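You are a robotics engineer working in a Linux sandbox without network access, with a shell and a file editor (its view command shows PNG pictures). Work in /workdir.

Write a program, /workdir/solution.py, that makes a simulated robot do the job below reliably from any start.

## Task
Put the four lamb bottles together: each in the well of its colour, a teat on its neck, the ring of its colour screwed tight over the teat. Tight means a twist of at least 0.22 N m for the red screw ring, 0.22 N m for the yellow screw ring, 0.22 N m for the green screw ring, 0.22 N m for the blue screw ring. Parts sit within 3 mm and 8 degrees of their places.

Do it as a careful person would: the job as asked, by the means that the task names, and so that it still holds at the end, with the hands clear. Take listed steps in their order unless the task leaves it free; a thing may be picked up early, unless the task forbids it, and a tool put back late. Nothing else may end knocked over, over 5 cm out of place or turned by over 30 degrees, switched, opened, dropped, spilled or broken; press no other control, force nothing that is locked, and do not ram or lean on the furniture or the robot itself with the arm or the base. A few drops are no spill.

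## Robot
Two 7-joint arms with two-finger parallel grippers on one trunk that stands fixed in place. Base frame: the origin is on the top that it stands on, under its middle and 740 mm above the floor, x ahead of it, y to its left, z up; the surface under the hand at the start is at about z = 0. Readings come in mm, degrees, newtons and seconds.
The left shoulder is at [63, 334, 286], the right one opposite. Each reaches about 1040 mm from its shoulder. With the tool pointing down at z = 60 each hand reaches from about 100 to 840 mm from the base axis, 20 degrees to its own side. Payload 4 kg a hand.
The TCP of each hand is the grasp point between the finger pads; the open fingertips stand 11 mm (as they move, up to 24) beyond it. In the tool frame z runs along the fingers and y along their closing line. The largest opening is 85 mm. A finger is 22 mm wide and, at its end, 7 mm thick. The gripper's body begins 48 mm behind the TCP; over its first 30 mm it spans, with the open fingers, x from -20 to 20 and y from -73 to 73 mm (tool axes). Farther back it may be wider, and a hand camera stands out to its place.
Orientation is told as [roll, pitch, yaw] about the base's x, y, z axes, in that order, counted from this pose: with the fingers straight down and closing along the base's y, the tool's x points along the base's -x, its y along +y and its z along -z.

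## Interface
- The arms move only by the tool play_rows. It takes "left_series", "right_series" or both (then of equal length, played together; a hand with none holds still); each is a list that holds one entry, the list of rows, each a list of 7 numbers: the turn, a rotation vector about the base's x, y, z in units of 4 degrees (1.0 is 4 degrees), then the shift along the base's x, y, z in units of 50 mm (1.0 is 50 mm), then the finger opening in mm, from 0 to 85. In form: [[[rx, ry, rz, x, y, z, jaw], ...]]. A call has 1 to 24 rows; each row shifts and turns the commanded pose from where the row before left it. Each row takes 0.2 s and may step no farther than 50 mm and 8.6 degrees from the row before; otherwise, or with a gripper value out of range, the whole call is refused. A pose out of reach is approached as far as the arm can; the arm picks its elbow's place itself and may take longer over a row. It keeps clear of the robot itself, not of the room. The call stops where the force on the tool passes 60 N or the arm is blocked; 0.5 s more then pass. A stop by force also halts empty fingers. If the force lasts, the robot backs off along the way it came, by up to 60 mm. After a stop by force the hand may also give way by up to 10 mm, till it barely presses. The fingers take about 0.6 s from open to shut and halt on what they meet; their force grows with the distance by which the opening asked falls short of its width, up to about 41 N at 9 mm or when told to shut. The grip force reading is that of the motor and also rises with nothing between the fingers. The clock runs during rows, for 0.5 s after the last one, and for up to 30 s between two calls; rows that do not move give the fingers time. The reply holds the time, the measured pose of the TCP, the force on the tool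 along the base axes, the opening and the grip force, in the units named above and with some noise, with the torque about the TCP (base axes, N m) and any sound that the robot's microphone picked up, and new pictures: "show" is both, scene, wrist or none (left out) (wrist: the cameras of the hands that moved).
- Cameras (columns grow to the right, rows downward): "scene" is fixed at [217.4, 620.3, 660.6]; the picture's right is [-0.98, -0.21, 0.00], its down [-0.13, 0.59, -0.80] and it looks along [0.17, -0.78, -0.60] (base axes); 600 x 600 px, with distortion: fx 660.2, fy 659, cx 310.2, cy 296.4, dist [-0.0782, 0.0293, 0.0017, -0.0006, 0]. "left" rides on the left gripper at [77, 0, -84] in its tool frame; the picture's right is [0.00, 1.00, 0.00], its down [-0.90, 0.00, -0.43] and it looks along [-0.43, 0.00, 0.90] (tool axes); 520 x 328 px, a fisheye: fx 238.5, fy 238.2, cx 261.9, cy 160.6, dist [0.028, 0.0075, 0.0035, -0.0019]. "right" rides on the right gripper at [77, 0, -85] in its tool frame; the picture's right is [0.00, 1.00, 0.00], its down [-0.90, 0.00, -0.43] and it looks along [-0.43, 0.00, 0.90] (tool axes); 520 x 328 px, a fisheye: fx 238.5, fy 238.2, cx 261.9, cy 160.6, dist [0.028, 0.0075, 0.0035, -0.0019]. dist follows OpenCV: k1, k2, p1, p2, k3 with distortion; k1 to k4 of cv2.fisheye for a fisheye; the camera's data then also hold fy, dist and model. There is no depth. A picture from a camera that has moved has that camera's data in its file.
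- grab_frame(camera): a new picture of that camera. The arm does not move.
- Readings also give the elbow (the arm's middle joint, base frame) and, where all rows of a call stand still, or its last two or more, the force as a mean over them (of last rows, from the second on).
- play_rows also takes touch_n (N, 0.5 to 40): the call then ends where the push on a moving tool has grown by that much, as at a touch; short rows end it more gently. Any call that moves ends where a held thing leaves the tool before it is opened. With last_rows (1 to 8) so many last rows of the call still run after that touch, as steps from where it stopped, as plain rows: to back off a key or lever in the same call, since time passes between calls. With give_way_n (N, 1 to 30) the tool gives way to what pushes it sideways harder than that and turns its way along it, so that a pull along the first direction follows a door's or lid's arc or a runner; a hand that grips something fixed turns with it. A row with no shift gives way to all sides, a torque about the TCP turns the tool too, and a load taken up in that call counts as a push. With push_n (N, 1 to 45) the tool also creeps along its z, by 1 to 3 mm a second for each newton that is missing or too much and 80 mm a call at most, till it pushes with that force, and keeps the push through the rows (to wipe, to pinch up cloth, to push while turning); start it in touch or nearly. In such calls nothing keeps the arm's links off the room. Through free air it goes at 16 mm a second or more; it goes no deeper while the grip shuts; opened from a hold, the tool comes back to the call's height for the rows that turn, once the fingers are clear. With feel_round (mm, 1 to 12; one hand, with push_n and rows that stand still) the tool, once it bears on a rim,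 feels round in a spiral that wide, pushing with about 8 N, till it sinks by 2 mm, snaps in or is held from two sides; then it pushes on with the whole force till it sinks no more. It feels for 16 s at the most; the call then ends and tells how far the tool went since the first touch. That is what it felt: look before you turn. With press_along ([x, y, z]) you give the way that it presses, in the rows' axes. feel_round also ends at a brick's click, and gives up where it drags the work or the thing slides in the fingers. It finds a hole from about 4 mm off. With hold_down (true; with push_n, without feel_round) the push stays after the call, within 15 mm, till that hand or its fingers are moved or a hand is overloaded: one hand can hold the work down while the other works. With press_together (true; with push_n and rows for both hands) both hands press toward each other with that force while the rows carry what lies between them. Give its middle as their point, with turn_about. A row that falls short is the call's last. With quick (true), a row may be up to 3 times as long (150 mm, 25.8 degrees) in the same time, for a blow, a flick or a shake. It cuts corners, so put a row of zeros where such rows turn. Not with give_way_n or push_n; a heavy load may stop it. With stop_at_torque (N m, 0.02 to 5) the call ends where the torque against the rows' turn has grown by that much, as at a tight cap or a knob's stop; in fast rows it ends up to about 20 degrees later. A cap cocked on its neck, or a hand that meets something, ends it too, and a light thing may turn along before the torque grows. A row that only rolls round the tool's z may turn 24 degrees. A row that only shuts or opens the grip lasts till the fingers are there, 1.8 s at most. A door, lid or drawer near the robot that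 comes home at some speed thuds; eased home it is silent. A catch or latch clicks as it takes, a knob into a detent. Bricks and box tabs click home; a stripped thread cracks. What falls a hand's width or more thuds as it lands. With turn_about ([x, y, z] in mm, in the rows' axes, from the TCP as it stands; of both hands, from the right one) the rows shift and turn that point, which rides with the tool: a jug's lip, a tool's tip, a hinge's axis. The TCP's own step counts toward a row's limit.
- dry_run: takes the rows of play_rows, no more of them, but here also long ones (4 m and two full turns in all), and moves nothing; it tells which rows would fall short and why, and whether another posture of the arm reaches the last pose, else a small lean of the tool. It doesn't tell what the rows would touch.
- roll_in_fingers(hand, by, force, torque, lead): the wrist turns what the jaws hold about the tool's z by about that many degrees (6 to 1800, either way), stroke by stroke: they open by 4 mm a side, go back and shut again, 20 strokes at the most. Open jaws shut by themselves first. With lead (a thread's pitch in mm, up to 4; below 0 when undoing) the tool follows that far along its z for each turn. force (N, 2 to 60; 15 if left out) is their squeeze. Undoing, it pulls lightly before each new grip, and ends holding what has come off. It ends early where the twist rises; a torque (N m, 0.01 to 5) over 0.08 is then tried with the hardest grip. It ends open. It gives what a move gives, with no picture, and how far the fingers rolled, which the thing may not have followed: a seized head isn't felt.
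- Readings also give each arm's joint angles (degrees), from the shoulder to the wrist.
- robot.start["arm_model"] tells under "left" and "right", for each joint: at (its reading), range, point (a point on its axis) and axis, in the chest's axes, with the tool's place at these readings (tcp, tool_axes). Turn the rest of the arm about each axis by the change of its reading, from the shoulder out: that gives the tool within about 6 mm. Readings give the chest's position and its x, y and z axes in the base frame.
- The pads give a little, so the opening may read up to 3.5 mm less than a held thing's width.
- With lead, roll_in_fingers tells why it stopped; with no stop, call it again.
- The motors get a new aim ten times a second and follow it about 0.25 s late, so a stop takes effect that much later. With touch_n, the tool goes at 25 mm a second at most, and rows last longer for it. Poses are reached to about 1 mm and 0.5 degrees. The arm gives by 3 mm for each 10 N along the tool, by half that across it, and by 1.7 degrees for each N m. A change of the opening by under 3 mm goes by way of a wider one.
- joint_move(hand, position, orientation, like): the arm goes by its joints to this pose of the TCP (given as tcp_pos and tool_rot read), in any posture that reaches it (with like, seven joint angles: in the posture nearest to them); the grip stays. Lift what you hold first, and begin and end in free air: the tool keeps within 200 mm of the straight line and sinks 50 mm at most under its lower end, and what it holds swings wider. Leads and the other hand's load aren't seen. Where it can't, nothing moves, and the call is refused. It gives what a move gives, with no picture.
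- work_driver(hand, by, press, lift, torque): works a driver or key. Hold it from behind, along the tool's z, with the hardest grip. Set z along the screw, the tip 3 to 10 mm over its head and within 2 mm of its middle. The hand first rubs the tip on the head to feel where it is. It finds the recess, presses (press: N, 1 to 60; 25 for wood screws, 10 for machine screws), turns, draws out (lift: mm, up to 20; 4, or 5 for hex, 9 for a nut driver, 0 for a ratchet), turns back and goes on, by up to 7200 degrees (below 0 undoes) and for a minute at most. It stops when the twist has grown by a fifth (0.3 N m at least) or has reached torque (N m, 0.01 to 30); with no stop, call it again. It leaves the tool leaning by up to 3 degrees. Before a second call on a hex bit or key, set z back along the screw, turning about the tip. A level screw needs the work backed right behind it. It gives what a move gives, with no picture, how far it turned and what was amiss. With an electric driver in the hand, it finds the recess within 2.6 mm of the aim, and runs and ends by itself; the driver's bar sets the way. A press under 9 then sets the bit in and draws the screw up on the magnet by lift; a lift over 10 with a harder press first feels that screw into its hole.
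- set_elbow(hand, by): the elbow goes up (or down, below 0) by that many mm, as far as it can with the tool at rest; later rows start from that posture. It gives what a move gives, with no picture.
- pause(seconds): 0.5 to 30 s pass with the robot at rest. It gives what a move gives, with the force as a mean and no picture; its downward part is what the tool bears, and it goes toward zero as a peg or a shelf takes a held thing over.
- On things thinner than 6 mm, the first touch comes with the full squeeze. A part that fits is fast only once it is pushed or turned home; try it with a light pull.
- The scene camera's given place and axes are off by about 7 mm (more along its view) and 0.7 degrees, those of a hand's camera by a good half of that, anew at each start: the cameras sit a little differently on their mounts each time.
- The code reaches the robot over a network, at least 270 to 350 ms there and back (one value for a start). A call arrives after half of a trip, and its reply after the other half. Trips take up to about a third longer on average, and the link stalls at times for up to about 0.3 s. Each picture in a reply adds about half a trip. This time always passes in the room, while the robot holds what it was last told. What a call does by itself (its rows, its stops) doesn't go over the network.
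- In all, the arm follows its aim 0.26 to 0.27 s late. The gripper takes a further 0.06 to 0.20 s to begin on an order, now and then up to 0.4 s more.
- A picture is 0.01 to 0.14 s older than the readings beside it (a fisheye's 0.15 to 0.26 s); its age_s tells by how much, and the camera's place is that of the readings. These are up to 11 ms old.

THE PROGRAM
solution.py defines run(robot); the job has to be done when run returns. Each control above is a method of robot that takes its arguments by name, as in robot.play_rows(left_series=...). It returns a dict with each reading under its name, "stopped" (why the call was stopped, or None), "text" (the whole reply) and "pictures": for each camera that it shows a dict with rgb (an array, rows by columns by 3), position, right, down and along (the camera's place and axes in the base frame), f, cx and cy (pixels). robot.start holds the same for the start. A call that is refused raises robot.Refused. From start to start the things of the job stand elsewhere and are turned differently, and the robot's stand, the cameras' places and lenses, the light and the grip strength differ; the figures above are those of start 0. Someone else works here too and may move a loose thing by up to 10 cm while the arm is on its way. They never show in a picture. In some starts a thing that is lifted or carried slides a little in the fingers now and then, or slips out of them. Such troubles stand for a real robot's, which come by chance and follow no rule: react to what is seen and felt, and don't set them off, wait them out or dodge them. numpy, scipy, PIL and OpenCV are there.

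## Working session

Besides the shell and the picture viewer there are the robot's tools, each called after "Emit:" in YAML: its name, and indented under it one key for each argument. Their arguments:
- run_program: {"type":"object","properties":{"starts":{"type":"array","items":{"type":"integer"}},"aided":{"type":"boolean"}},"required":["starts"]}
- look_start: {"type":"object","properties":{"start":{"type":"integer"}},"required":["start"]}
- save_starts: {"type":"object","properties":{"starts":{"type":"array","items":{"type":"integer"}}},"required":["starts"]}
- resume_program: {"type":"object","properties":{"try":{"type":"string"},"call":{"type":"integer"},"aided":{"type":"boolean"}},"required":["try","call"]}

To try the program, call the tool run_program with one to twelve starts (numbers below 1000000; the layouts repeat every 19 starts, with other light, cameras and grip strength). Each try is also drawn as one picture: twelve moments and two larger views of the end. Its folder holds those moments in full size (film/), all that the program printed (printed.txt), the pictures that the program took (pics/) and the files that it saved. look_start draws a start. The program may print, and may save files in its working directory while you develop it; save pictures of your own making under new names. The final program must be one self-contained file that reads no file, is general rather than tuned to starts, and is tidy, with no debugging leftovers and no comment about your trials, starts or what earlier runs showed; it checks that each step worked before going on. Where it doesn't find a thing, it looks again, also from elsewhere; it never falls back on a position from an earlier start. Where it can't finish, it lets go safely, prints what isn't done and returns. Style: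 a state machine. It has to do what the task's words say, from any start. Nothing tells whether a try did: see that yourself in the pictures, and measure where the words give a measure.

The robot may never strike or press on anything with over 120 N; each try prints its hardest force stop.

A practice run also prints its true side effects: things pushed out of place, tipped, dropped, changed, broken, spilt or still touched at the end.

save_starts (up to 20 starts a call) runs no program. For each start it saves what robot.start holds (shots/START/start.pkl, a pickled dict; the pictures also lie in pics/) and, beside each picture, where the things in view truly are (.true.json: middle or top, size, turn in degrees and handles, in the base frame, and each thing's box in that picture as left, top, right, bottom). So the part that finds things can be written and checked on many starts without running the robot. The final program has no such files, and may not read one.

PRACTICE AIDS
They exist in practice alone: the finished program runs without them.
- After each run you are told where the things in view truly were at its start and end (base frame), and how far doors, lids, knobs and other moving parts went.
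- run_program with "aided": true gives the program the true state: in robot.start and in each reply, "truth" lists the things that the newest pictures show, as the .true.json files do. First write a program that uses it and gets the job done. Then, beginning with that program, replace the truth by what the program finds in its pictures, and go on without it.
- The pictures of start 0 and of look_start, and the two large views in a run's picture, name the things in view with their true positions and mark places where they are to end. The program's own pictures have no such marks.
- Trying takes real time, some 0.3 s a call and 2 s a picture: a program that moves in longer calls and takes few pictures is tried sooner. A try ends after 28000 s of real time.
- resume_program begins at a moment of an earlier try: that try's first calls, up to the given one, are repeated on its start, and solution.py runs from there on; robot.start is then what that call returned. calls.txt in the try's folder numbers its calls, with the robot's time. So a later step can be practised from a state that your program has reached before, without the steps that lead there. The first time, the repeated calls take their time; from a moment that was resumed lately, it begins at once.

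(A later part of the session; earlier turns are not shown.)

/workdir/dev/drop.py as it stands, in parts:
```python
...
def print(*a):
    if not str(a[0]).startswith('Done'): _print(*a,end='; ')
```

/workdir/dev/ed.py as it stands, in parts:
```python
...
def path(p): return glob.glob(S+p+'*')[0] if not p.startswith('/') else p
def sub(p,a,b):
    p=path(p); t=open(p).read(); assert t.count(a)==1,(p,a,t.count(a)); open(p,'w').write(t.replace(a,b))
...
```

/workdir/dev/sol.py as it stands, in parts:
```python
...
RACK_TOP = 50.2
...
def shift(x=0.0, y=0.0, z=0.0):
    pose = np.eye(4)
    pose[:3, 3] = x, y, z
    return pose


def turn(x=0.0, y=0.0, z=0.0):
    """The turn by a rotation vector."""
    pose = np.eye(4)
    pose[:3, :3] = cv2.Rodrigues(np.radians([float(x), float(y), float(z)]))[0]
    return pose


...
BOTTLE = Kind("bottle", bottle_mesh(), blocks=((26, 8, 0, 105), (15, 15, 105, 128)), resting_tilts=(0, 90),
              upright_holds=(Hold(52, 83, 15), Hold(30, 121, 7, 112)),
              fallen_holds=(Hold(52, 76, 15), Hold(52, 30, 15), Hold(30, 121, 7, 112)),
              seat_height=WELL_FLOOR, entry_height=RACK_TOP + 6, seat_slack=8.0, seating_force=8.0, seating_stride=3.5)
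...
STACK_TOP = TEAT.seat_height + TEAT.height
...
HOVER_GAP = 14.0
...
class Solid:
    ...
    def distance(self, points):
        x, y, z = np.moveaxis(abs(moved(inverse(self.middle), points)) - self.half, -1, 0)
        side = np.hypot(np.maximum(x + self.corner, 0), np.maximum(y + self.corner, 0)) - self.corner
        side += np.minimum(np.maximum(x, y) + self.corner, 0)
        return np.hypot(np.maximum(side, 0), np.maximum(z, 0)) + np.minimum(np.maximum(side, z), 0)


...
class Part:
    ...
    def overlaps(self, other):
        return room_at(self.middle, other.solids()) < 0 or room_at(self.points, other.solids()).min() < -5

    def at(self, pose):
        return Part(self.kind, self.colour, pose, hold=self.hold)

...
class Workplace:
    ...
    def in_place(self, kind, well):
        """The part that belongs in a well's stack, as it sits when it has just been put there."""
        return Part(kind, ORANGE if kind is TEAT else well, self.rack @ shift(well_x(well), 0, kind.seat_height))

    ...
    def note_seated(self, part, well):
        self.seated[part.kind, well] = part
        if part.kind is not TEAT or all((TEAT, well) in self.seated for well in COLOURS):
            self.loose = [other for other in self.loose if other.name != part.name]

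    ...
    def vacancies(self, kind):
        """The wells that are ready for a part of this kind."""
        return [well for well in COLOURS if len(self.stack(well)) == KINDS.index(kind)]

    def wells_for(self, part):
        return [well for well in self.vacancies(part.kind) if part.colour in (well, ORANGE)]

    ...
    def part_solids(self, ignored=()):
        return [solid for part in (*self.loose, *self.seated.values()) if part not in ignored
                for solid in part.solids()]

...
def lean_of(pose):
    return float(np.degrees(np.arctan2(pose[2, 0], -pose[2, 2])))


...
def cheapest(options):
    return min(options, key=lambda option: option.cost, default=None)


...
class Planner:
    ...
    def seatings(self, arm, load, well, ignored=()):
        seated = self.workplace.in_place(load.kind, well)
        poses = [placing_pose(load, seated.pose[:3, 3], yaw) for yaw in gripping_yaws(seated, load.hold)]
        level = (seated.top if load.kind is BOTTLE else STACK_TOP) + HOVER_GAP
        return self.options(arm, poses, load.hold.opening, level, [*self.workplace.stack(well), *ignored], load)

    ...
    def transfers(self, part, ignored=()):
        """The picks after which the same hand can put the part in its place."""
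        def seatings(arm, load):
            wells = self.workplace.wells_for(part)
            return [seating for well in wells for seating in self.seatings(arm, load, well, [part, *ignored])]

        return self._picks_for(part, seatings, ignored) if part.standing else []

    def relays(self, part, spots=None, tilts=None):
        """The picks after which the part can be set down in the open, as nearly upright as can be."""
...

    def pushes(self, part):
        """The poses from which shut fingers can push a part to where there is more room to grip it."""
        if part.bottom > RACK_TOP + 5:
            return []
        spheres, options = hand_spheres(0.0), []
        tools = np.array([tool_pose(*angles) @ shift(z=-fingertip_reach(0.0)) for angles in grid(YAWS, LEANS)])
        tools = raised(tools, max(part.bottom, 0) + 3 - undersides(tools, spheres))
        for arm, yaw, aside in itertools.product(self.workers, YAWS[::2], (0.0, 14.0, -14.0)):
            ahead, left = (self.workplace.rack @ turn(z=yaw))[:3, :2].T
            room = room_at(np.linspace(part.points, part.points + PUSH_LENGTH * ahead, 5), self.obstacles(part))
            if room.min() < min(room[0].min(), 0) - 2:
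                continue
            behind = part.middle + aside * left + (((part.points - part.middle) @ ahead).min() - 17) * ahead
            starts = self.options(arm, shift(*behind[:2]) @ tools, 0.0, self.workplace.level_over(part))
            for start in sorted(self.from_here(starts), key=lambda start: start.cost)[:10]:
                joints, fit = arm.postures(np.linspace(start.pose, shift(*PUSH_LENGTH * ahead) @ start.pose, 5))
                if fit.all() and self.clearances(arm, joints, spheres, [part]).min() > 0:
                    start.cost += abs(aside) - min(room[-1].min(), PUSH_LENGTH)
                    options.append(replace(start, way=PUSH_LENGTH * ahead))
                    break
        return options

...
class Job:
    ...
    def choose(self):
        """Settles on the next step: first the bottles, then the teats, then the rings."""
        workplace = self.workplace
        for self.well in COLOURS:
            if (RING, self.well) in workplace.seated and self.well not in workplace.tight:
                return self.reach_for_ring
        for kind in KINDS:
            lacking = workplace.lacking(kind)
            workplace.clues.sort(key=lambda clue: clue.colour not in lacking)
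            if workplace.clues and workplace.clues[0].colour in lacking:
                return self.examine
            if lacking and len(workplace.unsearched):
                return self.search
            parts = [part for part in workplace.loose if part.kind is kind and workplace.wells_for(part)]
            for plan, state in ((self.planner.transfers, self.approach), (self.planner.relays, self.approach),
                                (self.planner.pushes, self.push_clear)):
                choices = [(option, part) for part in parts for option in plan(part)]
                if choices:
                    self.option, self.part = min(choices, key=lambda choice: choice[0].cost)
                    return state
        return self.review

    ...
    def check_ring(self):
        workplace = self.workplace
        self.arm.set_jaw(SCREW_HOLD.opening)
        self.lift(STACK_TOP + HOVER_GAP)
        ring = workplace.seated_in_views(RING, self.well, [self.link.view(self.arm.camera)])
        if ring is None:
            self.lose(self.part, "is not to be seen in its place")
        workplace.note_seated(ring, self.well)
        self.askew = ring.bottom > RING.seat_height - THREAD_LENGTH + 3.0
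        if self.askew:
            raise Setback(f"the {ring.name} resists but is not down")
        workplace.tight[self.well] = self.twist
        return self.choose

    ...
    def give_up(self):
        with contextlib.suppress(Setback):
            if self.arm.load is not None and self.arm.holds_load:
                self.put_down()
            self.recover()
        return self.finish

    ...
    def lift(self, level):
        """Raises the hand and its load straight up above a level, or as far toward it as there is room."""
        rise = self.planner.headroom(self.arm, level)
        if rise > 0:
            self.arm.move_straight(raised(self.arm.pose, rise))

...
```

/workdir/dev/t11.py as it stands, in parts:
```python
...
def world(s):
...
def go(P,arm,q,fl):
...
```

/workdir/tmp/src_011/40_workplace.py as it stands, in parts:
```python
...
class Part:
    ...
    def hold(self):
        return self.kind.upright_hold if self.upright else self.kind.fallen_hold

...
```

View /workdir/runs/022_start35/film/05_418s.png

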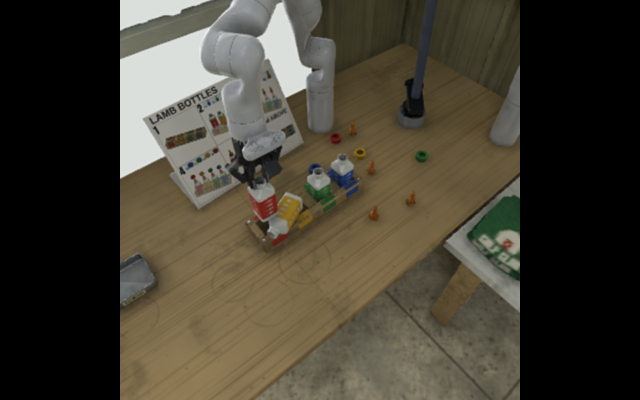

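```bash
cd /workdir && cat src/40_workplace.py
```

```text
# ---------------------------------------------------------------------------------------------
# The workplace: what stands where
# ---------------------------------------------------------------------------------------------

# In the rack's frame: the part of the bench that belongs to this job, and the room for the arms.
BENCH_LOW, BENCH_HIGH = np.array([-600.0, -340.0]), np.array([800.0, 480.0])
ROOM_HIGH = np.array([900.0, 480.0])
CLUTTER_TOP = 290.0
HOVER_GAP = 14.0

CLOSE_RANGE, SIGHT_RANGE = 300.0, 560.0
SMALLEST_PATCH = 120.0          # square millimetres
POSSIBLE, LIKELY, SURE = 0.3, 0.42, 0.6     # qualities of a fit
FREE = (10, 10, 10, 20, 20, 20)

LEAFLET_HALF_WIDTH = 210.0
LEAFLET_LENGTH = 306.0
LEAFLET_LEAN = 30.0


@dataclass
class Solid:
    """A box with rounded upright edges, and the margin that the arms keep from it."""
    middle: np.ndarray
    half: tuple
    corner: float = 0.0
    margin: float = 0.0

    def distance(self, points):
        x, y, z = np.moveaxis(abs(moved(inverse(self.middle), points)) - self.half, -1, 0)
        side = np.hypot(np.maximum(x + self.corner, 0), np.maximum(y + self.corner, 0)) - self.corner
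        side += np.minimum(np.maximum(x, y) + self.corner, 0)
        return np.hypot(np.maximum(side, 0), np.maximum(z, 0)) + np.minimum(np.maximum(side, z), 0)


def rod(start, end, radius, margin):
    way = np.subtract(end, start)
    slope = np.degrees(np.arccos(unit(way)[2]))
    middle = shift(*(start + way / 2)) @ turn(z=heading(way)) @ turn(y=slope)
    return Solid(middle, (radius, radius, length(way) / 2), radius, margin)


def room_at(points, solids):
    """How far each point is from the nearest of the solids."""
    return np.min([solid.distance(points) for solid in solids], axis=0)


def in_sight(eyes, points, solids):
    """Whether the straight lines from the eyes to the points miss all the solids."""
    return room_at(np.linspace(*np.broadcast_arrays(points, eyes), 70), solids).min(axis=0) > 0


def flat_poses(places):
    """The poses for rows of x, y and yaw."""
    poses = np.tile(np.eye(4), (len(places), 1, 1))
    poses[:, :3, :3] = Rotation.from_euler("z", places[:, 2], degrees=True).as_matrix()
    poses[:, :2, 3] = places[:, :2]
    return poses


def find_leaflets(views, rack):
    """The poses of the lower edges of the white panels that lean behind the rack."""
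    bottom = [(x, 0, 0, 0, 0, -1) for x in np.linspace(-0.9, 0.9, 8) * LEAFLET_HALF_WIDTH]
    sides = [(side * LEAFLET_HALF_WIDTH, 0, z, side, 0, 0) for side in (-1, 1) for z in (30, 80, 140, 200)]
    border, outward = np.split(np.array(bottom + sides), 2, axis=1)

    def scores(places, gap):
        samples = moved(turn(x=-LEAFLET_LEAN), np.r_[border - gap * outward, border + gap * outward])
        points = moved(rack @ flat_poses(places), samples)
        total = 0
        for view in views:
            inside, outside = np.split(view.class_at(view.project(points)), 2, axis=1)
            total = total + ((inside == PALE) & (outside == WOOD)).sum(axis=1) - (inside == WOOD).sum(axis=1)
        return total

    places = grid(np.arange(-1100, 400, 25), np.arange(110, 400, 25), np.arange(-18, 19, 6))
    rough, leaflets = scores(places, 22.0), []
    while len(leaflets) < 2 and rough.max() >= 6:
        best = places[rough.argmax()]
        for gap in (12.0, 6.0):
            nearby = best + grid(*[np.arange(-3, 4)] * 3) * [gap / 2, gap / 2, gap / 8]
            fine = scores(nearby, gap)
            best = nearby[fine == fine.max()].mean(axis=0)
        leaflets.append(rack @ flat_pose(*best))
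        rough[abs(places[:, 0] - best[0]) < 2 * LEAFLET_HALF_WIDTH] = 0
    return leaflets


@dataclass(eq=False)
class Part:
    kind: Kind
    colour: int
    pose: np.ndarray
    quality: float = 0.0        # of the fit that the pose comes from,
    seen_from: float = np.inf   # and how far off the camera was
    hold: Hold = None           # by which it is held, if it is

    @property
    def name(self):
        return f"{COLOUR_NAMES.get(self.colour, 'rubber')} {self.kind.name}"

    @property
    def middle(self):
        return moved(self.pose, [0, 0, self.kind.height / 2])

    @property
    def points(self):
        return moved(self.pose, self.kind.mesh.points)

    @property
    def bottom(self):
        return self.points[:, 2].min()

    @property
    def top(self):
        return self.points[:, 2].max()

    @property
    def standing(self):
        """Whether it stands upright on the bench."""
        return tilt_of(self.pose) < 0.1 and abs(self.bottom) < 0.1

    @property
    def tipped(self):
        """Whether its axis is far from the vertical."""
        return 20 < tilt_of(self.pose) < 160

    def holds(self):
        holds = self.kind.upright_holds if tilt_of(self.pose) <= 20 else self.kind.fallen_holds
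        half, corner = self.kind.blocks[0][:2]
        cornerwise = 2 * (half - corner) * (abs(unit(self.pose[2, :2])).sum() - 1) if self.tipped else 0.0
        return [replace(hold, spread=hold.spread + cornerwise, gap=gap)
                for hold in holds for gap in (JAW_GAP, NARROW_JAW_GAP) if self.tipped or not hold.skew]

    def solids(self):
        return [Solid(self.pose @ shift(z=(low + high) / 2), (half, half, (high - low) / 2), corner, 3.0)
                for half, corner, low, high in self.kind.blocks]

    def overlaps(self, other):
        return room_at(self.middle, other.solids()) < 0 or room_at(self.points, other.solids()).min() < -5

    def at(self, pose):
        return Part(self.kind, self.colour, pose, hold=self.hold)

    def drawn(self, view):
        return Drawing(view, self.kind, self.colour, self.pose)

    def range_in(self, view):
        return float(length(view.eye - self.middle))

    def judge_by(self, views):
        self.quality = float(np.mean([self.drawn(view).quality() for view in views]))
        self.seen_from = min(map(self.range_in, views))

    def fitted(self, views, freedom):
        """The same part, shifted and turned within some freedom till it fits the views."""
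        part = self.at(fit_pose(views, self.kind, self.colour, self.pose, freedom))
        part.judge_by(views)
        return part

    def refitted(self, *views):
        """The same part, slid and turned on what it rests on till it fits the views; a ring may be either way up."""
        freedom = [10, 10, 0, 0, 0, 15 * (self.kind is BOTTLE or self.tipped)]
        part = self.fitted(views, freedom)
        if self.kind is not RING or self.tipped or part.seen_from > 1.3 * CLOSE_RANGE:
            return part
        both_ways = [part, self.at(self.pose @ shift(z=RING.height) @ turn(y=180)).fitted(views, freedom)]
        both_ways.sort(key=lambda ring: tilt_of(ring.pose))
        return both_ways[best_fit(both_ways, -1).gapes_in(min(views, key=self.range_in))]

    def gapes_in(self, view):
        """Whether a level ring shows a dark bore where its top face should be, and so is upside down."""
        inner, outer = (view.rgb_at(view.project(self.middle + circle(radius, RING.height / 2)))
                        for radius in (13.9, 17.6))
        return bool(np.median(length(inner - outer) / (length(outer) + 1)) > 0.28)

    def settled(self):
        """The same part in the nearest of the ways in which it can rest on the bench."""
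        tilt = min(self.kind.resting_tilts, key=lambda tilt: abs(tilt - tilt_of(self.pose)))
        axis = unit(np.cross([0, 0, 1], self.pose[:3, 2]))
        pose = shift(*self.middle) @ turn(*axis * (tilt - tilt_of(self.pose))) @ shift(*-self.middle) @ self.pose
        return self.at(raised(pose, -self.at(pose).bottom))

    def plainly_in(self, view, blinds):
        """Whether the view must show the part, if it is there."""
        return (self.range_in(view) < SIGHT_RANGE and self.drawn(view).hidden_share() < 0.3
                and in_sight(view.eye, self.points[self.points[:, 2] > 4][::37], blinds).mean() > 0.8)


def best_fit(parts, least_quality):
    return max((part for part in parts if part.quality > least_quality), key=lambda part: part.quality, default=None)


def kinds_of(colour):
    return (TEAT,) if colour == ORANGE else (BOTTLE, RING)


def standing_part(view, colour, pixel, area):
    """The part that stands on the bench and makes this patch of colour, or None."""
    fits = []
    for kind in kinds_of(colour):
        anchor, guesses = view.on_level(pixel, kind.height / 2), []
        for yaw in (0, 22, 45, 67) if kind is BOTTLE else (0,):
            patch = Drawing(view, kind, colour, flat_pose(*anchor[:2], yaw)).area(colour)
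            if 0.4 * len(patch) < area < 2.0 * len(patch):
                place = 2 * anchor - view.on_level(patch.mean(axis=0), anchor[2])
                guesses.append(Part(kind, colour, flat_pose(*place[:2], yaw)))
        guesses.sort(key=lambda guess: guess.drawn(view).share())
        fits += [guess.refitted(view) for guess in guesses[-2:]]
    return best_fit(fits, SURE if colour == ORANGE else LIKELY)


def fallen_part(views, colour, point):
    """The part that makes a patch of colour at this point in both views, however it lies; or None."""
    fits = []
    for kind in kinds_of(colour):
        guesses = []
        for tilt, yaw in grid(range(0, 181, 30), range(0, 360, 24)):
            guess = Part(kind, colour, shift(*point) @ turn(z=yaw) @ turn(y=tilt) @ shift(z=-kind.height / 2))
            patches = [guess.drawn(view).area(colour) for view in views] if tilt % 180 or yaw < 90 else [()]
            if all(map(len, patches)):
                drawn_point = meeting_point(views, [patch.mean(axis=0) for patch in patches])[0]
                guesses.append(guess.at(shift(*point - drawn_point) @ guess.pose))
        guesses.sort(key=lambda guess: sum(guess.drawn(view).share() for view in views))
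        fits += [guess.fitted(views, FREE) for guess in guesses[-10:]]
    fits.sort(key=lambda fit: fit.quality)
    part = best_fit([fit.fitted(views, FREE) for fit in fits[-3:]], LIKELY)
    return part and (best_fit([part.settled().refitted(*views)], 0.85 * part.quality) or part)


@dataclass
class Clue:
    """A place where there may be a part of this colour."""
    colour: int
    point: np.ndarray


class Workplace:
    """All that is known about the bench; every view brings it up to date."""

    def __init__(self):
        self.rack = None
        self.leaflets = []
        self.loose = []
        self.seated = {}        # by kind and the colour of the well
        self.tight = {}         # the twists of the finished rings, by the colour of the well
        self.seen_bare = False  # for the points round each spot of the bench
        self.unsearched = np.zeros((0, 3))
        self.clues = []
        self.examined = []      # points that have had a close look in this search

    def in_place(self, kind, well):
        """The part that belongs in a well's stack, as it sits when it has just been put there."""
        return Part(kind, ORANGE if kind is TEAT else well, self.rack @ shift(well_x(well), 0, kind.seat_height))

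    def seat_in_view(self, kind, well, view):
        """The seat as a view from just above it shows it, by the rack's marks or by the part beneath; or None."""
        if kind is BOTTLE:
            rack = fit_marks([view], self.rack, [1, 1, 0, 0, 0, 0.3], FIXED, (3.0, 2.0))
            return rack @ shift(well_x(well), 0, kind.seat_height)
        beneath = self.stack(well)[-1]
        drawing = beneath.drawn(view)
        if drawing.share() < 0.25 * (1 - drawing.hidden_share()):
            return None
        pose = fit_pose([view], beneath.kind, beneath.colour, beneath.pose, [0.5, 0.5, 0, 0, 0, 0], (3.0, 2.0))
        return shift(*pose[:2, 3], kind.seat_height)

    def seated_in_views(self, kind, well, views):
        """The part that the views show sitting in this place, or None. It takes two views to tell a tilt."""
        def sits(part):
            off = (part.pose - proper.pose)[:3, 3]
            return (length(off[:2]) < 4.0 and -6.0 - depths[-1] < off[2] < 3.5 and tilt_of(part.pose) < 8
                    and not (kind is RING and all(map(part.gapes_in, views))))

        proper, stereo = self.in_place(kind, well), len(views) > 1
        depths = (0.0, THREAD_LENGTH) if kind is RING else (0.0,)
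        freedom = [1, 1, 4 * (stereo or kind is RING), 3 * stereo, 3 * stereo, 2 * (kind is BOTTLE)]
        fits = [proper.at(raised(proper.pose, -depth)).fitted(views, freedom) for depth in depths]
        return best_fit(filter(sits, fits), POSSIBLE)

    def note_seated(self, part, well):
        self.seated[part.kind, well] = part
        if part.kind is not TEAT or all((TEAT, well) in self.seated for well in COLOURS):
            self.loose = [other for other in self.loose if other.name != part.name]

    def stack(self, well):
        return [self.seated[kind, well] for kind in KINDS if (kind, well) in self.seated]

    def vacancies(self, kind):
        """The wells that are ready for a part of this kind."""
        return [well for well in COLOURS if len(self.stack(well)) == KINDS.index(kind)]

    def wells_for(self, part):
        return [well for well in self.vacancies(part.kind) if part.colour in (well, ORANGE)]

    def lacking(self, kind):
        """The colours of the parts of a kind that are wanted and have not been found."""
        found = Counter(part.colour for part in self.loose if part.kind is kind)
        return set(Counter(self.in_place(kind, well).colour for well in self.vacancies(kind)) - found)

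    def loose_top(self):
        """How high a part may stand that is still about, wherever it has been moved to."""
        about = [kind.height for kind in KINDS if any((kind, well) not in self.seated for well in COLOURS)]
        return max([RACK_TOP, *about])

    def top_near(self, point):
        """The height of the tallest thing that a hand must clear as it leaves a point."""
        near = [part.top for part in self.seated.values() if length((part.middle - point)[:2]) < 120]
        return max([self.loose_top(), *near])

    def level_over(self, part):
        """The height from which a hand comes down to a loose part, and to which it lifts it."""
        return max(self.loose_top(), part.top, STACK_TOP * (part.bottom > RACK_TOP / 2)) + HOVER_GAP

    def on_bench(self, point):
        place = moved(inverse(self.rack), point)[:2]
        return bool(np.all((place > BENCH_LOW) & (place < BENCH_HIGH)))

    def surroundings(self):
        """The solids that bound the room for this job."""
        far = 2000.0
        solids = [Solid(self.rack @ shift(x=BENCH_LOW[0] - far), (far, far, CLUTTER_TOP)),
                  Solid(self.rack @ shift(x=ROOM_HIGH[0] + far), (far, far, far)),
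                  Solid(self.rack @ shift(y=ROOM_HIGH[1] + far), (far, far, far))]
        for leaflet in self.leaflets:
            solids.append(Solid(leaflet @ turn(x=-LEAFLET_LEAN) @ shift(0, 80, LEAFLET_LENGTH / 2),
                                (LEAFLET_HALF_WIDTH, 80, LEAFLET_LENGTH / 2), margin=10.0))
        return solids

    def fixtures(self):
        """The solids of all but the parts."""
        return [] if self.rack is None else [Solid(self.rack, (*RACK_HALF, RACK_TOP), margin=2.0), *self.surroundings()]

    def part_solids(self, ignored=()):
        return [solid for part in (*self.loose, *self.seated.values()) if part not in ignored
                for solid in part.solids()]

    def bench_spots(self, spacing, border):
        """A grid of points just above the bench."""
        return moved(self.rack, grid(*map(np.arange, BENCH_LOW + border, BENCH_HIGH - border, [spacing] * 2), [15]))

    def bare_spots(self):
        """The spots round which the views have shown nothing but wood."""
        return self.bench_spots(50.0, 90.0)[self.seen_bare.mean(axis=1) > 0.9]

    def start_search(self, near):
        """Has the whole bench looked over anew, beginning at a point."""
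        spots = self.bench_spots(60.0, 30.0)
        spots = spots[room_at(spots, self.fixtures()) > 5]
        self.unsearched, self.examined = spots[np.argsort(length(spots - near))], []

    def note_lost(self, part):
        """Forgets a part, and starts a search with a close look at where it was last."""
        self.loose = [other for other in self.loose if other is not part]
        self.seated = {place: other for place, other in self.seated.items() if other is not part}
        plumb_line = grid(part.middle[:1], part.middle[1:2], np.arange(20.0, STACK_TOP + 20, 5.0))
        free = room_at(plumb_line, self.fixtures() + self.part_solids()) > 8
        self.start_search(plumb_line[0])
        self.clues.insert(0, Clue(part.colour, plumb_line[free.argmax()]))

    def take_in(self, view, robot_solids):
        """Checks the known parts against a view, and adds those that it shows anew."""
        for part in list(self.loose):
            shown = part.drawn(view).share() > 0.2
            if shown and part.range_in(view) > max(CLOSE_RANGE, part.seen_from):
                continue
            refitted = best_fit([part.refitted(view)], POSSIBLE) if shown else None
            if refitted or part.plainly_in(view, self.fixtures() + robot_solids + self.part_solids([part])):
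                self.loose = [other for other in self.loose if other is not part]
                self._add(refitted)
        for patch in self._strange_patches(view):
            self._add(standing_part(view, *patch))
        clues = [Clue(colour, view.on_level(pixel, 20.0)) for colour, pixel, _ in self._strange_patches(view)]
        self.clues = [clue for clue in clues if all(length((clue.point - point)[:2]) > 40 for point in self.examined)]
        self._note_coverage(view, self.fixtures() + robot_solids + self.part_solids(), clues)

    def take_in_pair(self, views, clue):
        """Adds what only two views of a clue make sure of: parts that have dropped into place, and fallen ones."""
        for kind in KINDS:
            for well in self.vacancies(kind):
                near = all(self.in_place(kind, well).range_in(view) < 1.4 * CLOSE_RANGE for view in views)
                part = self.seated_in_views(kind, well, views) if near else None
                if part is not None:
                    self.note_seated(part, well)
        doubted = [part for part in self.loose if part.colour == clue.colour and length(part.middle - clue.point) < 250]
        for part in doubted:
            part.judge_by(views)
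        patches = [self._strange_patches(view, doubted) for view in views]
        for (colour, first, _), (other_colour, second, _) in itertools.product(*patches):
            point, miss = meeting_point(views, [first, second])
            if colour == other_colour and miss < 20 and -30 < point[2] < STACK_TOP:
                self._add(fallen_part(views, colour, point))

    def _note_coverage(self, view, blinds, clues):
        def colours_round(spots, offsets):
            return view.class_at(view.project(spots[:, None] + grid(offsets, offsets, [0])))

        spots = self.unsearched
        covered = np.all([(colours_round(spots, (-35, 35)) != DARK).all(axis=1),
                          length(spots - view.eye) < SIGHT_RANGE, in_sight(view.eye, spots, blinds),
                          *(length(spots - clue.point) > 50 for clue in clues)], axis=0)
        self.unsearched = spots[~covered]
        self.seen_bare |= colours_round(self.bench_spots(50.0, 90.0), np.linspace(-75, 75, 7)) == WOOD

    def _strange_patches(self, view, doubted=()):
        """The colour, the middle and the area of each patch on the bench that nothing known accounts for."""
        patches, parts = [], [part for part in (*self.loose, *self.seated.values()) if part not in doubted]
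        for colour in (*COLOURS, ORANGE):
            known = [part.drawn(view).area(colour) for part in parts if part.colour == colour]
            if colour != ORANGE:
                paint = painted_points(colour, moved(inverse(self.rack), view.eye))
                known.append(view.project(moved(self.rack, paint)))
            for pixel, area in view.blobs(colour, known):
                anchor = view.on_level(pixel, 20.0)
                big = area * (length(anchor - view.eye) / view.focal[0]) ** 2 > SMALLEST_PATCH
                if big and self.on_bench(anchor) and in_sight(view.eye, anchor, self.surroundings()):
                    patches.append((colour, pixel, area))
        return sorted(patches, key=lambda patch: -patch[2])

    def _add(self, part):
        """Of two sightings in one place, the one that fits better from nearer by is kept."""
        if (part is None or (part.kind, part.colour) in self.seated or part.bottom < -8
                or room_at(part.middle, self.fixtures()) < -5):
            return
        rivals = [other for other in self.loose if other.colour == part.colour and part.overlaps(other)]
        if all(part.quality / part.seen_from > other.quality / other.seen_from for other in rivals):
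            self.loose = [other for other in self.loose if other not in rivals] + [part]
```

```bash
cd /workdir && cat src/20_shape.py | sed -n 1,216p
```

```text
# ---------------------------------------------------------------------------------------------
# The parts' shapes, and fitting them to pictures
# ---------------------------------------------------------------------------------------------

SECTORS = 40
WIDE_OPEN, JAW_GAP, NARROW_JAW_GAP = 85.0, 22.0, 9.0
ENDWISE = 90.0


def circle(radius, height):
    angles = np.arange(SECTORS) * 2 * np.pi / SECTORS
    return np.c_[radius * np.cos(angles), radius * np.sin(angles), np.full(SECTORS, height)]


def rounded_square(half, corner, height):
    flat = half - corner
    arc = np.radians([0.0, 22.5, 45.0, 67.5, 90.0])
    quarter = np.r_[half + 1j * flat * np.array([0, 1, 2]) / 3, flat * (1 + 1j) + corner * np.exp(1j * arc),
                    flat * np.array([2, 1]) / 3 + 1j * half]
    points = np.concatenate([quarter * 1j ** side for side in range(4)])
    return np.c_[points.real, points.imag, np.full(SECTORS, height)]


class Mesh:
    """A surface spanned between cross-sections; it is white but for the painted bands."""

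    def __init__(self, sections, painted_bands=None):
        self.points = np.concatenate(sections)
        index = np.arange(len(self.points)).reshape(-1, SECTORS)
        beside = np.roll(index, -1, axis=1)
        self.faces = np.stack([index[:-1], beside[:-1], beside[1:], index[1:]], -1).reshape(-1, 4)
        corners = self.points[self.faces]
        self.middles = corners.mean(axis=1)
        self.normals = np.cross(corners[:, 2] - corners[:, 0], corners[:, 3] - corners[:, 1])
        band = np.arange(len(self.faces)) // SECTORS
        self.painted = np.isin(band, band if painted_bands is None else painted_bands)
        upright = np.stack([index[:-1], index[1:], index[:-1], np.roll(index[:-1], 1, axis=1)], -1)
        level = np.stack([index[1:-1], beside[1:-1], index[:-2], index[1:-1]], -1)
        edges = np.concatenate([upright.reshape(-1, 4), level.reshape(-1, 4)])
        self.edge_ends, self.edge_faces = edges[:, :2], edges[:, 2:]


def bottle_mesh():
    body = [rounded_square(25.8, 8.0, height) for height in (2.0, *np.linspace(14.2, 85.4, 8), 98.4)]
    neck = [circle(14.8, height) for height in (112.4, 120.0, 128.0)]
    return Mesh([circle(0.1, 0.0), rounded_square(24.0, 7.0, 0.0), *body, (body[-1] + neck[0]) / 2, *neck,
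                 circle(0.1, 128.0)], painted_bands=list(range(3, 10)))


def turned_mesh(*profile):
    return Mesh([circle(radius, height) for radius, height in profile])


@dataclass(frozen=True)
class Hold:
    """Where the fingers take a part."""
    width: float
    height: float           # of the point on the part's axis that lies between the pads
    inset: float            # of that point from the fingertips
    lowest: float = -99.0   # height on the part that the fingertips stay above
    skew: float = 0.0       # of their closing line, from square across a lying part's axis
    spread: float = 0.0     # by which the part may be wider than that, as it lies
    gap: float = JAW_GAP    # by which they are wider still as they come

    @property
    def opening(self):
        return min(self.width + self.spread + self.gap, WIDE_OPEN)


@dataclass(frozen=True, eq=False)
class Kind:
    name: str
    mesh: Mesh
    blocks: tuple           # (half width, corner radius, bottom, top) of boxes that enclose it
    resting_tilts: tuple    # of its axis, in the ways that it can rest on the bench
    upright_holds: tuple    # the best one first
    fallen_holds: tuple
    seat_height: float      # of its foot, once it is put in its place
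    entry_height: float     # of its foot, just before the fit gets close
    seat_slack: float       # how much higher than the seat it may be let go
    seating_force: float
    seating_stride: float

    @property
    def height(self):
        return self.blocks[-1][3]


BOTTLE = Kind("bottle", bottle_mesh(), blocks=((26, 8, 0, 105), (15, 15, 105, 128)), resting_tilts=(0, 90),
              upright_holds=(Hold(52, 83, 15), Hold(30, 121, 7, 112)),
              fallen_holds=(Hold(52, 76, 15), Hold(52, 30, 15), Hold(30, 121, 7, 112)),
              seat_height=WELL_FLOOR, entry_height=RACK_TOP + 6, seat_slack=8.0, seating_force=8.0, seating_stride=3.5)
TEAT = Kind("teat", turned_mesh((0.1, 0), (10.5, 0), (10.5, 6), (15, 6), (15, 8.4), (10.3, 8.4), (10.3, 15), (10.3, 21),
                                (8.2, 27), (6, 32.5), (6, 39), (6, 46), (6, 52.4), (4, 54.4), (0.1, 54.4)),
            blocks=((15, 15, 0, 24), (8, 8, 24, 54.4)), resting_tilts=(0, 102),
            upright_holds=(Hold(12, 43, 11, 32),),
            fallen_holds=(Hold(12, 43, 6, 32), Hold(20.6, 18, 6, 13), Hold(12, 45, 6, 33, 30.0, 12.0),
                          Hold(12, 45, 6, 33, -30.0, 12.0), Hold(54.4, 27, 8, skew=ENDWISE)),
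            seat_height=132.0, entry_height=143.0, seat_slack=3.0, seating_force=4.0, seating_stride=1.5)
RING = Kind("ring", turned_mesh((12, 14.6), (15.6, 14.6), (15.6, 0), (20.4, 0), (20.4, 8), (20.4, 16.4), (19.4, 17.4),
                                (12, 17.4), (12, 14.6)),
            blocks=((20.4, 20.4, 0, 17.4),), resting_tilts=(0, 90, 180),
            upright_holds=(Hold(40.3, 9.5, 7.5, 2),),
            fallen_holds=(Hold(40.3, 8.7, 7.5), Hold(17.4, 8.7, 4, skew=ENDWISE)),
            seat_height=135.0, entry_height=148.0, seat_slack=7.5, seating_force=4.0, seating_stride=1.5)
KINDS = (BOTTLE, TEAT, RING)
STACK_TOP = TEAT.seat_height + TEAT.height
THREAD_PITCH, THREAD_LENGTH = 3.0, 9.0


class Drawing:
    """How a part in a given pose would look in a view, were nothing in front of it."""

    SCALE = 3

    def __init__(self, view, kind, colour, pose):
        self.view, self.mesh, self.colour = view, kind.mesh, colour
        self.pixels = view.project(moved(pose, self.mesh.points)).clip(-100, 700)
        to_eye = moved(inverse(pose), view.eye) - self.mesh.middles
        facing = (to_eye * self.mesh.normals).sum(axis=1) > 0
        self.shown = np.where(facing, np.where(self.mesh.painted, colour, PALE), OTHER)
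        self.corner = np.floor(self.pixels.min(axis=0)) - 3
        size = (np.ceil(self.pixels.max(axis=0)) + 4 - self.corner).astype(int) * self.SCALE
        self.image = np.zeros(size[::-1], np.uint8)
        polygons = np.rint((self.pixels - self.corner) * self.SCALE * 16).astype(np.int32)[self.mesh.faces]
        order = np.argsort(-length(to_eye))
        for face in order[facing[order]]:
            cv2.fillConvexPoly(self.image, polygons[face], int(self.shown[face]), shift=4)

    def _drawn_at(self, pixels):
        column, row = np.rint((pixels - self.corner) * self.SCALE).astype(int).T
        return self.image[row, column]

    def area(self, colour):
        """The pixels of the picture that would show this colour."""
        return np.argwhere(self.image[::self.SCALE, ::self.SCALE] == colour)[:, ::-1] + self.corner

    def share(self, observed=()):
        """The share of the part that the picture shows in its proper colours, or else in any of the given ones."""
        hits = [np.isin(self.view.class_at(self.area(colour)), observed or colour) for colour in (self.colour, PALE)]
        return float(np.concatenate(hits + [[False]]).mean())

    def hidden_share(self):
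        """The share of the part that may be behind a finger or another part, or out of the picture."""
        return self.share([colour for colour in (*COLOURS, ORANGE, DARK) if colour != self.colour])

    def outline(self):
        """Visible borders of the colours: points of the part, their pixels, outward normals, colours."""
        sides = self.shown[self.mesh.edge_faces]
        border = sides[:, 0] != sides[:, 1]
        ends = self.mesh.edge_ends[border]
        colours = np.where((sides[border] == self.colour).any(axis=1), self.colour, PALE)
        pixels = self.pixels[ends].mean(axis=1)
        normals = unit((self.pixels[ends[:, 1]] - self.pixels[ends[:, 0]])[:, ::-1] * [1, -1])
        ahead, behind = (self._drawn_at(pixels + side * normals) == colours for side in (0.7, -0.7))
        normals[ahead] *= -1
        visible = ahead != behind
        return self.mesh.points[ends].mean(axis=1)[visible], pixels[visible], normals[visible], colours[visible]

    def matched_outline(self, reach):
        """The outline's points, whether the picture has an edge near each, its pixel, its normal, its offset."""
        points, pixels, normals, colours = self.outline()
        found, offsets = np.zeros(len(points), bool), np.zeros(len(points))
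        for colour in np.unique(colours):
            chosen = colours == colour
            found[chosen], offsets[chosen] = self.view.find_edges(colour, pixels[chosen], normals[chosen], reach)
        return points, found, pixels + offsets[:, None] * normals, normals, offsets

    def contrast(self):
        """From 0 to 1: how much of the outline lies on edges of any sort. Unlike colours, that holds in deep shade."""
        _, pixels, normals, _ = self.outline()
        inside, outside = self.view.rgb_at(pixels - normals), self.view.rgb_at(pixels + normals)
        return float(np.append(8 * length(inside - outside) / (length(inside + outside) + 40), 0).clip(max=1).mean())

    def quality(self):
        """From 0 to 1: how well both the colours and the outline agree with the picture."""
        _, found, _, _, offsets = self.matched_outline(2.0)
        return self.share() * float(np.append(found & (abs(offsets) < 1.3), False).mean())


def fit_edges(views, placed, matched, freedom, reaches):
    """Finds the values for which a shape's outline lies on the edges in the views; returns its pose.

    placed(values) gives the pose, and matched(values, reach) the points, edges and normals of each
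    view. freedom says how far from zero each value may be expected (0: not at all).
    """
    basis = np.diag(np.asarray(freedom, float))[np.flatnonzero(freedom)]

    def misses(amounts):
        pose = placed(amounts @ basis)
        return np.concatenate([((view.project(moved(pose, points)) - edges) * normals).sum(axis=1)
                               for view, (points, edges, normals) in zip(views, matches)])

    amounts, identity = np.zeros(len(basis)), np.eye(len(basis))
    for reach in reaches:
        matches = matched(amounts @ basis, reach)
        for _ in range(3):
            miss = misses(amounts)
            slopes = np.stack([(misses(amounts + 0.01 * step) - miss) / 0.01 for step in identity], -1)
            weighted = slopes.T / (1 + (miss / (0.3 * reach)) ** 2)
            amounts = amounts - np.linalg.solve(weighted @ slopes + identity, weighted @ miss + amounts)
    return placed(amounts @ basis)


def fit_pose(views, kind, colour, pose, freedom, reaches=(7.0, 4.0, 2.5, 2.0)):
    """Shifts a part along the base's axes, and turns it about its middle, till its outline lies on the edges."""
    middle = moved(pose, [0, 0, kind.height / 2])

    def placed(values):
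        return shift(*middle) @ nudge(values) @ shift(*-middle) @ pose

    def matched(values, reach):
        outlines = [Drawing(view, kind, colour, placed(values)).matched_outline(reach) for view in views]
        return [(points[found], edges[found], normals[found]) for points, found, edges, normals, _ in outlines]

    return fit_edges(views, placed, matched, freedom, reaches)
```

```bash
cd /workdir && cat dev/ed.py dev/drop.py dev/build.sh && cat dev/t17.py | head -70
```

```text
S='/workdir/src/'
import glob
def path(p): return glob.glob(S+p+'*')[0] if not p.startswith('/') else p
def sub(p,a,b):
    p=path(p); t=open(p).read(); assert t.count(a)==1,(p,a,t.count(a)); open(p,'w').write(t.replace(a,b))
def between(p,a,b,new):
    p=path(p); t=open(p).read(); i=t.index(a); j=t.index(b,i+1) if b else len(t); open(p,'w').write(t[:i]+new+t[j:])
# ---- development: drops parts on purpose, to practise the recovery (not part of the final program) ----
_P_DROP={'bottle':.5,'teat':.4,'ring':.4}; _MOST_DROPS=2; MOST_SETBACKS=32
_travel=Job.travel; _drops=Counter(); _rng=np.random.default_rng()
def _dropping_travel(self,option,floor,opening=None):
    arm=option.arm
    if arm.load is None or option.pose[2,3]<90 or tilt_of(arm.carried.pose)>10 or _drops[arm.load.kind]>=_MOST_DROPS or _rng.random()>_P_DROP[arm.load.kind.name]: return _travel(self,option,floor,opening)
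    _drops[arm.load.kind]+=1; phase=_rng.choice(['lift','carry','carry','hover']); steps=[STILL]*3
    if phase=='hover': _travel(self,option,floor,opening)
    if phase=='carry':
        way=self.planner.route(arm,option.joints,floor)
        for q in way[:-1]: arm.move_joints(q)
        q0=arm.joints; f=_rng.uniform(.1,.9); arm.move_joints(q0+f*(way[-1]-q0))
        d=option.hover[:3,3]-arm.pose[:3,3]; steps=[np.r_[d*min(1,70/length(d))/4,0,0,0]]*4
    self.link.robot.note('  DROP',arm.load.name,phase); print('DROP',arm.load.name,phase)
    arm.play(steps,jaw=arm.opening+14); arm.play([STILL]*2); arm.set_jaw(0.0)
    raise Setback('dropped')
Job.travel=_dropping_travel
def _quiet(self,trouble): self.setbacks+=1
Job.note_setback=_quiet
_print=print
def print(*a):
    if not str(a[0]).startswith('Done'): _print(*a,end='; ')
cd /workdir; python3 - "$@" <<'P'
import glob,sys
t="\n\n".join(open(f).read() for f in sorted(glob.glob('src/*.py')))
open('dev/sol.py','w').write(t)
if sys.argv[1:]==['final']: open('solution.py','w').write(t)
elif sys.argv[1:]: open('solution.py','w').write(t+"\n\n"+"\n".join(open(f).read() for f in sys.argv[1:]))
P
from t11 import *
rng=np.random.default_rng(int(sys.argv[1])); res=Counter(); worst=0
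for s in map(int,sys.argv[2:]):
  for kind,tilt in ((BOTTLE,90),(BOTTLE,90),(TEAT,102),(RING,90),(RING,180)):
    W,P,arms=world(s)
    for k in KINDS[:KINDS.index(kind)]:
        for w in COLOURS: W.note_seated(W.in_place(k,w),w)
    mine=[p for p in W.loose if p.kind is kind]; rng.shuffle(mine); n=rng.integers(0,len(mine))
    for p in mine[:n]: w=W.wells_for(p)[0]; W.loose.remove(p); W.note_seated(W.in_place(kind,w),w)
    p=mine[n]; W.loose.remove(p); goal=W.in_place(kind,W.wells_for(p)[0]).middle
    while True:
        xy=(p.middle+(goal-p.middle)*rng.choice([0,0,rng.random(),1]))[:2]+rng.normal(0,45,2)
        q=p.at(flat_pose(*xy,rng.random()*360)@turn(y=tilt)@shift(z=-kind.height/2)); q=q.at(raised(q.pose,-q.bottom))
        if min(so.distance(q.points).min() for so in W.fixtures()+W.part_solids()+P.stand_solids())>0: break
    W.loose.append(q); t=time.time(); o=cheapest(P.relays(q)); worst=max(worst,time.time()-t)
    res[kind.name,tilt,o is not None]+=1
    if o is None: print('NO',s,q.name,tilt,q.middle.round(),'axis',round(heading(q.pose[:,2])),'rack',W.rack[:2,3].round(),'gap',round(min(so.distance(q.points).min() for so in W.fixtures()+W.part_solids([q])+P.stand_solids())),'spots',len(P.free_spots(q)))
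    else: res[kind.name,tilt,'lean>=30' if abs(lean_of(o.pose))>25 else 'small']+=1
print(sorted(res.items(),key=str),worst)
```

```bash
cd /workdir && python3 - <<'P'
import sys; sys.path.insert(0,'dev')
from ed import *
sub('70','''        self.lift(STACK_TOP + HOVER_GAP)
        return self.fallback if''','''        with contextlib.suppress(Setback):
            self.lift(STACK_TOP + HOVER_GAP)
        return self.fallback if''')
sub('70','''            for plan, state in ((self.planner.transfers, self.approach), (self.planner.relays, self.approach),
                                (self.planner.pushes, self.push_clear)):
''','''            for plan in (planner.clearings, planner.transfers, planner.relays, planner.pushes):
''')
sub('70','''                    return state
        return self.review''','''                    return self.approach if self.option.way is None else self.push_clear
        return self.review''')
sub('70','''then the teats, then the rings."""
        workplace = self.workplace
''','''then the teats, then the rings."""
        workplace, planner = self.workplace, self.planner
''')
sub('60','''        seated = self.workplace.in_place(load.kind, well)
''','''        seated = self.workplace.in_place(load.kind, well)
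        if any(part.overlaps(seated) for part in self.workplace.loose if part.on_rack and part not in ignored):
            return []
''')
sub('60','''    def pushes(self, part):
''','''    def clearings(self, part):
        """The picks that take a part off the rack, where it is in the way of the others."""
        return self.relays(part) if part.on_rack else []

    def pushes(self, part):
''')
sub('40','''    @property
    def tipped(self):''','''    @property
    def on_rack(self):
        return self.bottom > RACK_TOP / 2

    @property
    def tipped(self):''')
sub('40','STACK_TOP * (part.bottom > RACK_TOP / 2))','STACK_TOP * part.on_rack)')
P
sh dev/build.sh; cat dev/t11.py | head -40; grep -n "RACK_TOP\b.*=\|WELL_FLOOR.*=\|RACK_HALF.*=" src/30_rack.py
```

```text
from util import *
R=pickle.load(open('tmp/racks.pkl','rb'))
R={s:R[s][2] for s in R}
for s,(x,y) in {0:(264,-55),1:(265,-105),2:(265,-305),3:(265,-105),6:(265,-55),7:(265,-55),8:(265,-105),10:(265,-305),11:(215,-55),12:(215,-355),17:(215,-455),18:(265,-205)}.items(): R[s]=flat_pose(x,y,-90)
CN={v:k for k,v in COLOUR_NAMES.items()}
class Fake:
    def __init__(s,d): s.start=d
def setj(arm,q):
    P=arm.forward(q)[2][0]; r=arm.link.readings; r[arm.hand+'_joint angles']=q; r[arm.hand+'_tcp_pos']=P[:3,3]; r[arm.hand+'_tool_rot']=Rotation.from_matrix((P@turn(y=180))[:3,:3]).as_euler('xyz',degrees=True)
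def world(s):
    d,th=shot(s); link=Link(Fake(d)); arms=[Arm(link,h) for h in HANDS]
    W=Workplace(); W.rack=R[s]
    for t in th:
        n=t['name'].split(); T=flat_pose(*t['centre'][:2],t['yaw'])
        if n[-1]=='leaflet': W.leaflets.append(T@shift(y=-96))
        if n[-1] in('bottle','teat','ring'): W.loose.append(Part({'bottle':BOTTLE,'teat':TEAT,'ring':RING}[n[-1]],CN.get(n[0],ORANGE),T))
    W.seen_bare=np.ones((len(W.bench_spots(50.,90.)),1),bool); P=Planner(W,arms); P.choose_rest_postures()
    for a in arms: setj(a,P.rest_postures[a])
    return W,P,arms
lean=lambda o:np.degrees(np.arcsin(o.pose[2,0]))
def go(P,arm,q,fl):
    o=P.other(arm); T=0
    for a,g in((o,P.rest_postures[o]),(arm,q)):
        if travel_time(a.joints,g)<.01: continue
        try: rt=P.route(a,g,fl)
        except Setback as e:
            sp=tool_spheres(a.opening,a.load); J=np.linspace(a.joints,g,12); po=a.forward(J)[2]; print('   !!',e,a.joints,g,a.load and a.load.name,'\n',np.c_[po[:,:3,3],undersides(po,sp),P.clearances(a,J,sp)].T.round()); rt=[g]
        for x in rt: T+=1.5+travel_time(a.joints,x); setj(a,x)
    return T
def simulate(W,P,arms):
    out=[]; T=0
    for kind in KINDS:
        while True:
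            c=[(cheapest(P.transfers(p)),p) for p in W.loose if p.kind is kind and W.wells_for(p)]
            ok=[x for x in c if x[0]]
            if not ok:
                for o,p in c: out.append('!!NO %s %s relays %d'%(p.name,p.middle.round(),len(P.relays(p))))
                break
            o,p=min(ok,key=lambda x:x[0].cost); a=o.arm; a.link.readings[a.hand+'_opening']=o.hold.opening
            T+=go(P,a,o.joints,W.loose_top()+8); W.loose.remove(p); a.load=in_hand(p,o.hold,o.pose)
```

```bash
cd /workdir && python3 - <<'P'
import sys; sys.path.insert(0,'dev')
from ed import *
sub('40','''    @property
    def on_rack(self):
        return self.bottom > RACK_TOP / 2

''','')
sub('40','STACK_TOP * part.on_rack)','STACK_TOP * (part.bottom > RACK_TOP / 2))')
sub('40','''    def loose_top(self):''','''    def in_the_way(self, part):
        """Whether a loose part has come to rest on the rack, or where one of its kind is to go."""
        return part.bottom > RACK_TOP / 2 or any(part.overlaps(self.in_place(part.kind, well))
                                                 for well in self.vacancies(part.kind))

    def loose_top(self):''')
sub('60','if part.on_rack and part not in ignored','if not part.standing and part not in ignored')
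sub('60','''        """The picks that take a part off the rack, where it is in the way of the others."""
        return self.relays(part) if part.on_rack else []''','''        """The picks that take a part out of the way of the others."""
        return self.relays(part) if self.workplace.in_the_way(part) else []''')
P
sh dev/build.sh; cat > dev/t23.py <<'P'
from t11 import *
# a bottle lying on the rack, or standing in a wrong well
rng=np.random.default_rng(int(sys.argv[1])); res=Counter()
for s in map(int,sys.argv[2:]):
  for mode in ('top','top','well'):
    W,P,arms=world(s); mine=[p for p in W.loose if p.kind is BOTTLE]; rng.shuffle(mine); n=rng.integers(0,3)
    for p in mine[:n]: w=W.wells_for(p)[0]; W.loose.remove(p); W.note_seated(W.in_place(BOTTLE,w),w)
    p=mine[n]; W.loose.remove(p)
    for _ in range(500):
        if mode=='well': q=p.at(W.in_place(BOTTLE,mine[n+1].colour).pose); break
        q=p.at(W.rack@shift(rng.uniform(-130,130),rng.normal(0,12),RACK_TOP+26)@turn(z=rng.random()*360)@turn(y=90)@shift(z=-55))
        if min(so.distance(q.points).min() for so in W.part_solids())>0: break
    W.loose.append(q); t=time.time(); o=cheapest(P.clearings(q))
    res[mode,o is not None]+=1
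    print(s,mode,n,'way',W.in_the_way(q),[W.in_the_way(x) for x in mine[n+1:]],'transfers',[len(P.transfers(x))>0 for x in mine[n+1:]],o and (o.hold.width,o.hold.gap,round(lean_of(o.pose))),round(time.time()-t,1)) if o is None or s%6==0 else 0
print(res)
P
PYTHONPATH=dev timeout 560 python3 dev/t23.py 1 $(seq 0 18)
```

```text
Traceback (most recent call last):
  File "/workdir/dev/t23.py", line 1, in <module>
    from t11 import *
  File "/workdir/dev/t11.py", line 1, in <module>
    from util import *
  File "/workdir/dev/util.py", line 2, in <module>
    from sol import *
  File "/workdir/dev/sol.py", line 15, in <module>
    import cv2
ModuleNotFoundError: No module named 'cv2'
```

```bash
cd /workdir && echo $PYTHONPATH; timeout 560 python3 dev/t23.py 1 $(seq 0 18)
```

```text
0 top 0 way True [False, False, False] transfers [True, False, False] (52, 22.0, -46) 3.8
0 top 0 way True [False, False, False] transfers [True, True, False] (52, 22.0, 38) 3.6
0 well 2 way True [False] transfers [False] (52, 22.0, 0) 1.4
6 top 1 way True [False, False] transfers [True, False] (52, 22.0, -12) 2.4
6 top 2 way True [False] transfers [False] (52, 22.0, 22) 2.2
6 well 2 way True [False] transfers [False] (52, 22.0, 0) 1.3
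12 top 2 way True [False] transfers [True] (52, 22.0, 38) 1.4
12 top 1 way True [False, False] transfers [False, False] (52, 22.0, 46) 3.5
12 well 0 way True [False, False, False] transfers [False, True, True] (52, 22.0, 0) 2.0
18 top 0 way True [False, False, False] transfers [True, False, True] (52, 22.0, 46) 2.8
18 top 1 way True [False, False] transfers [True, False] (52, 22.0, -46) 2.6
18 well 0 way True [False, False, False] transfers [False, True, True] (52, 22.0, 0) 1.7
Counter({('top', True): 38, ('well', True): 19})
```

```bash
cd /workdir && sed "s/_P_DROP={'bottle':.5,'teat':.4,'ring':.4}/_P_DROP={'bottle':.8,'teat':.0,'ring':.0}/; s/rng.choice(\['lift','carry','carry','hover'\])/rng.choice(['carry'])/; s/f=_rng.uniform(.1,.9)/f=_rng.uniform(.55,.9)/; s/d\*min(1,70\/length(d))\/4/d*.3\/4/" dev/drop.py > dev/drop2.py && sh dev/build.sh dev/trace.py dev/drop2.py && tail -22 solution.py | head -16 | cut -c1-200
```

```text
# ---- development: drops parts on purpose, to practise the recovery (not part of the final program) ----
_P_DROP={'bottle':.8,'teat':.0,'ring':.0}; _MOST_DROPS=2; MOST_SETBACKS=32
_travel=Job.travel; _drops=Counter(); _rng=np.random.default_rng()
def _dropping_travel(self,option,floor,opening=None):
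    arm=option.arm
    if arm.load is None or option.pose[2,3]<90 or tilt_of(arm.carried.pose)>10 or _drops[arm.load.kind]>=_MOST_DROPS or _rng.random()>_P_DROP[arm.load.kind.name]: return _travel(self,option,floor,open
    _drops[arm.load.kind]+=1; phase=_rng.choice(['carry']); steps=[STILL]*3
    if phase=='hover': _travel(self,option,floor,opening)
    if phase=='carry':
        way=self.planner.route(arm,option.joints,floor)
        for q in way[:-1]: arm.move_joints(q)
        q0=arm.joints; f=_rng.uniform(.55,.9); arm.move_joints(q0+f*(way[-1]-q0))
        d=option.hover[:3,3]-arm.pose[:3,3]; steps=[np.r_[d*.3/4,0,0,0]]*4
    self.link.robot.note('  DROP',arm.load.name,phase); print('DROP',arm.load.name,phase)
    arm.play(steps,jaw=arm.opening+14); arm.play([STILL]*2); arm.set_jaw(0.0)
    raise Setback('dropped')
```

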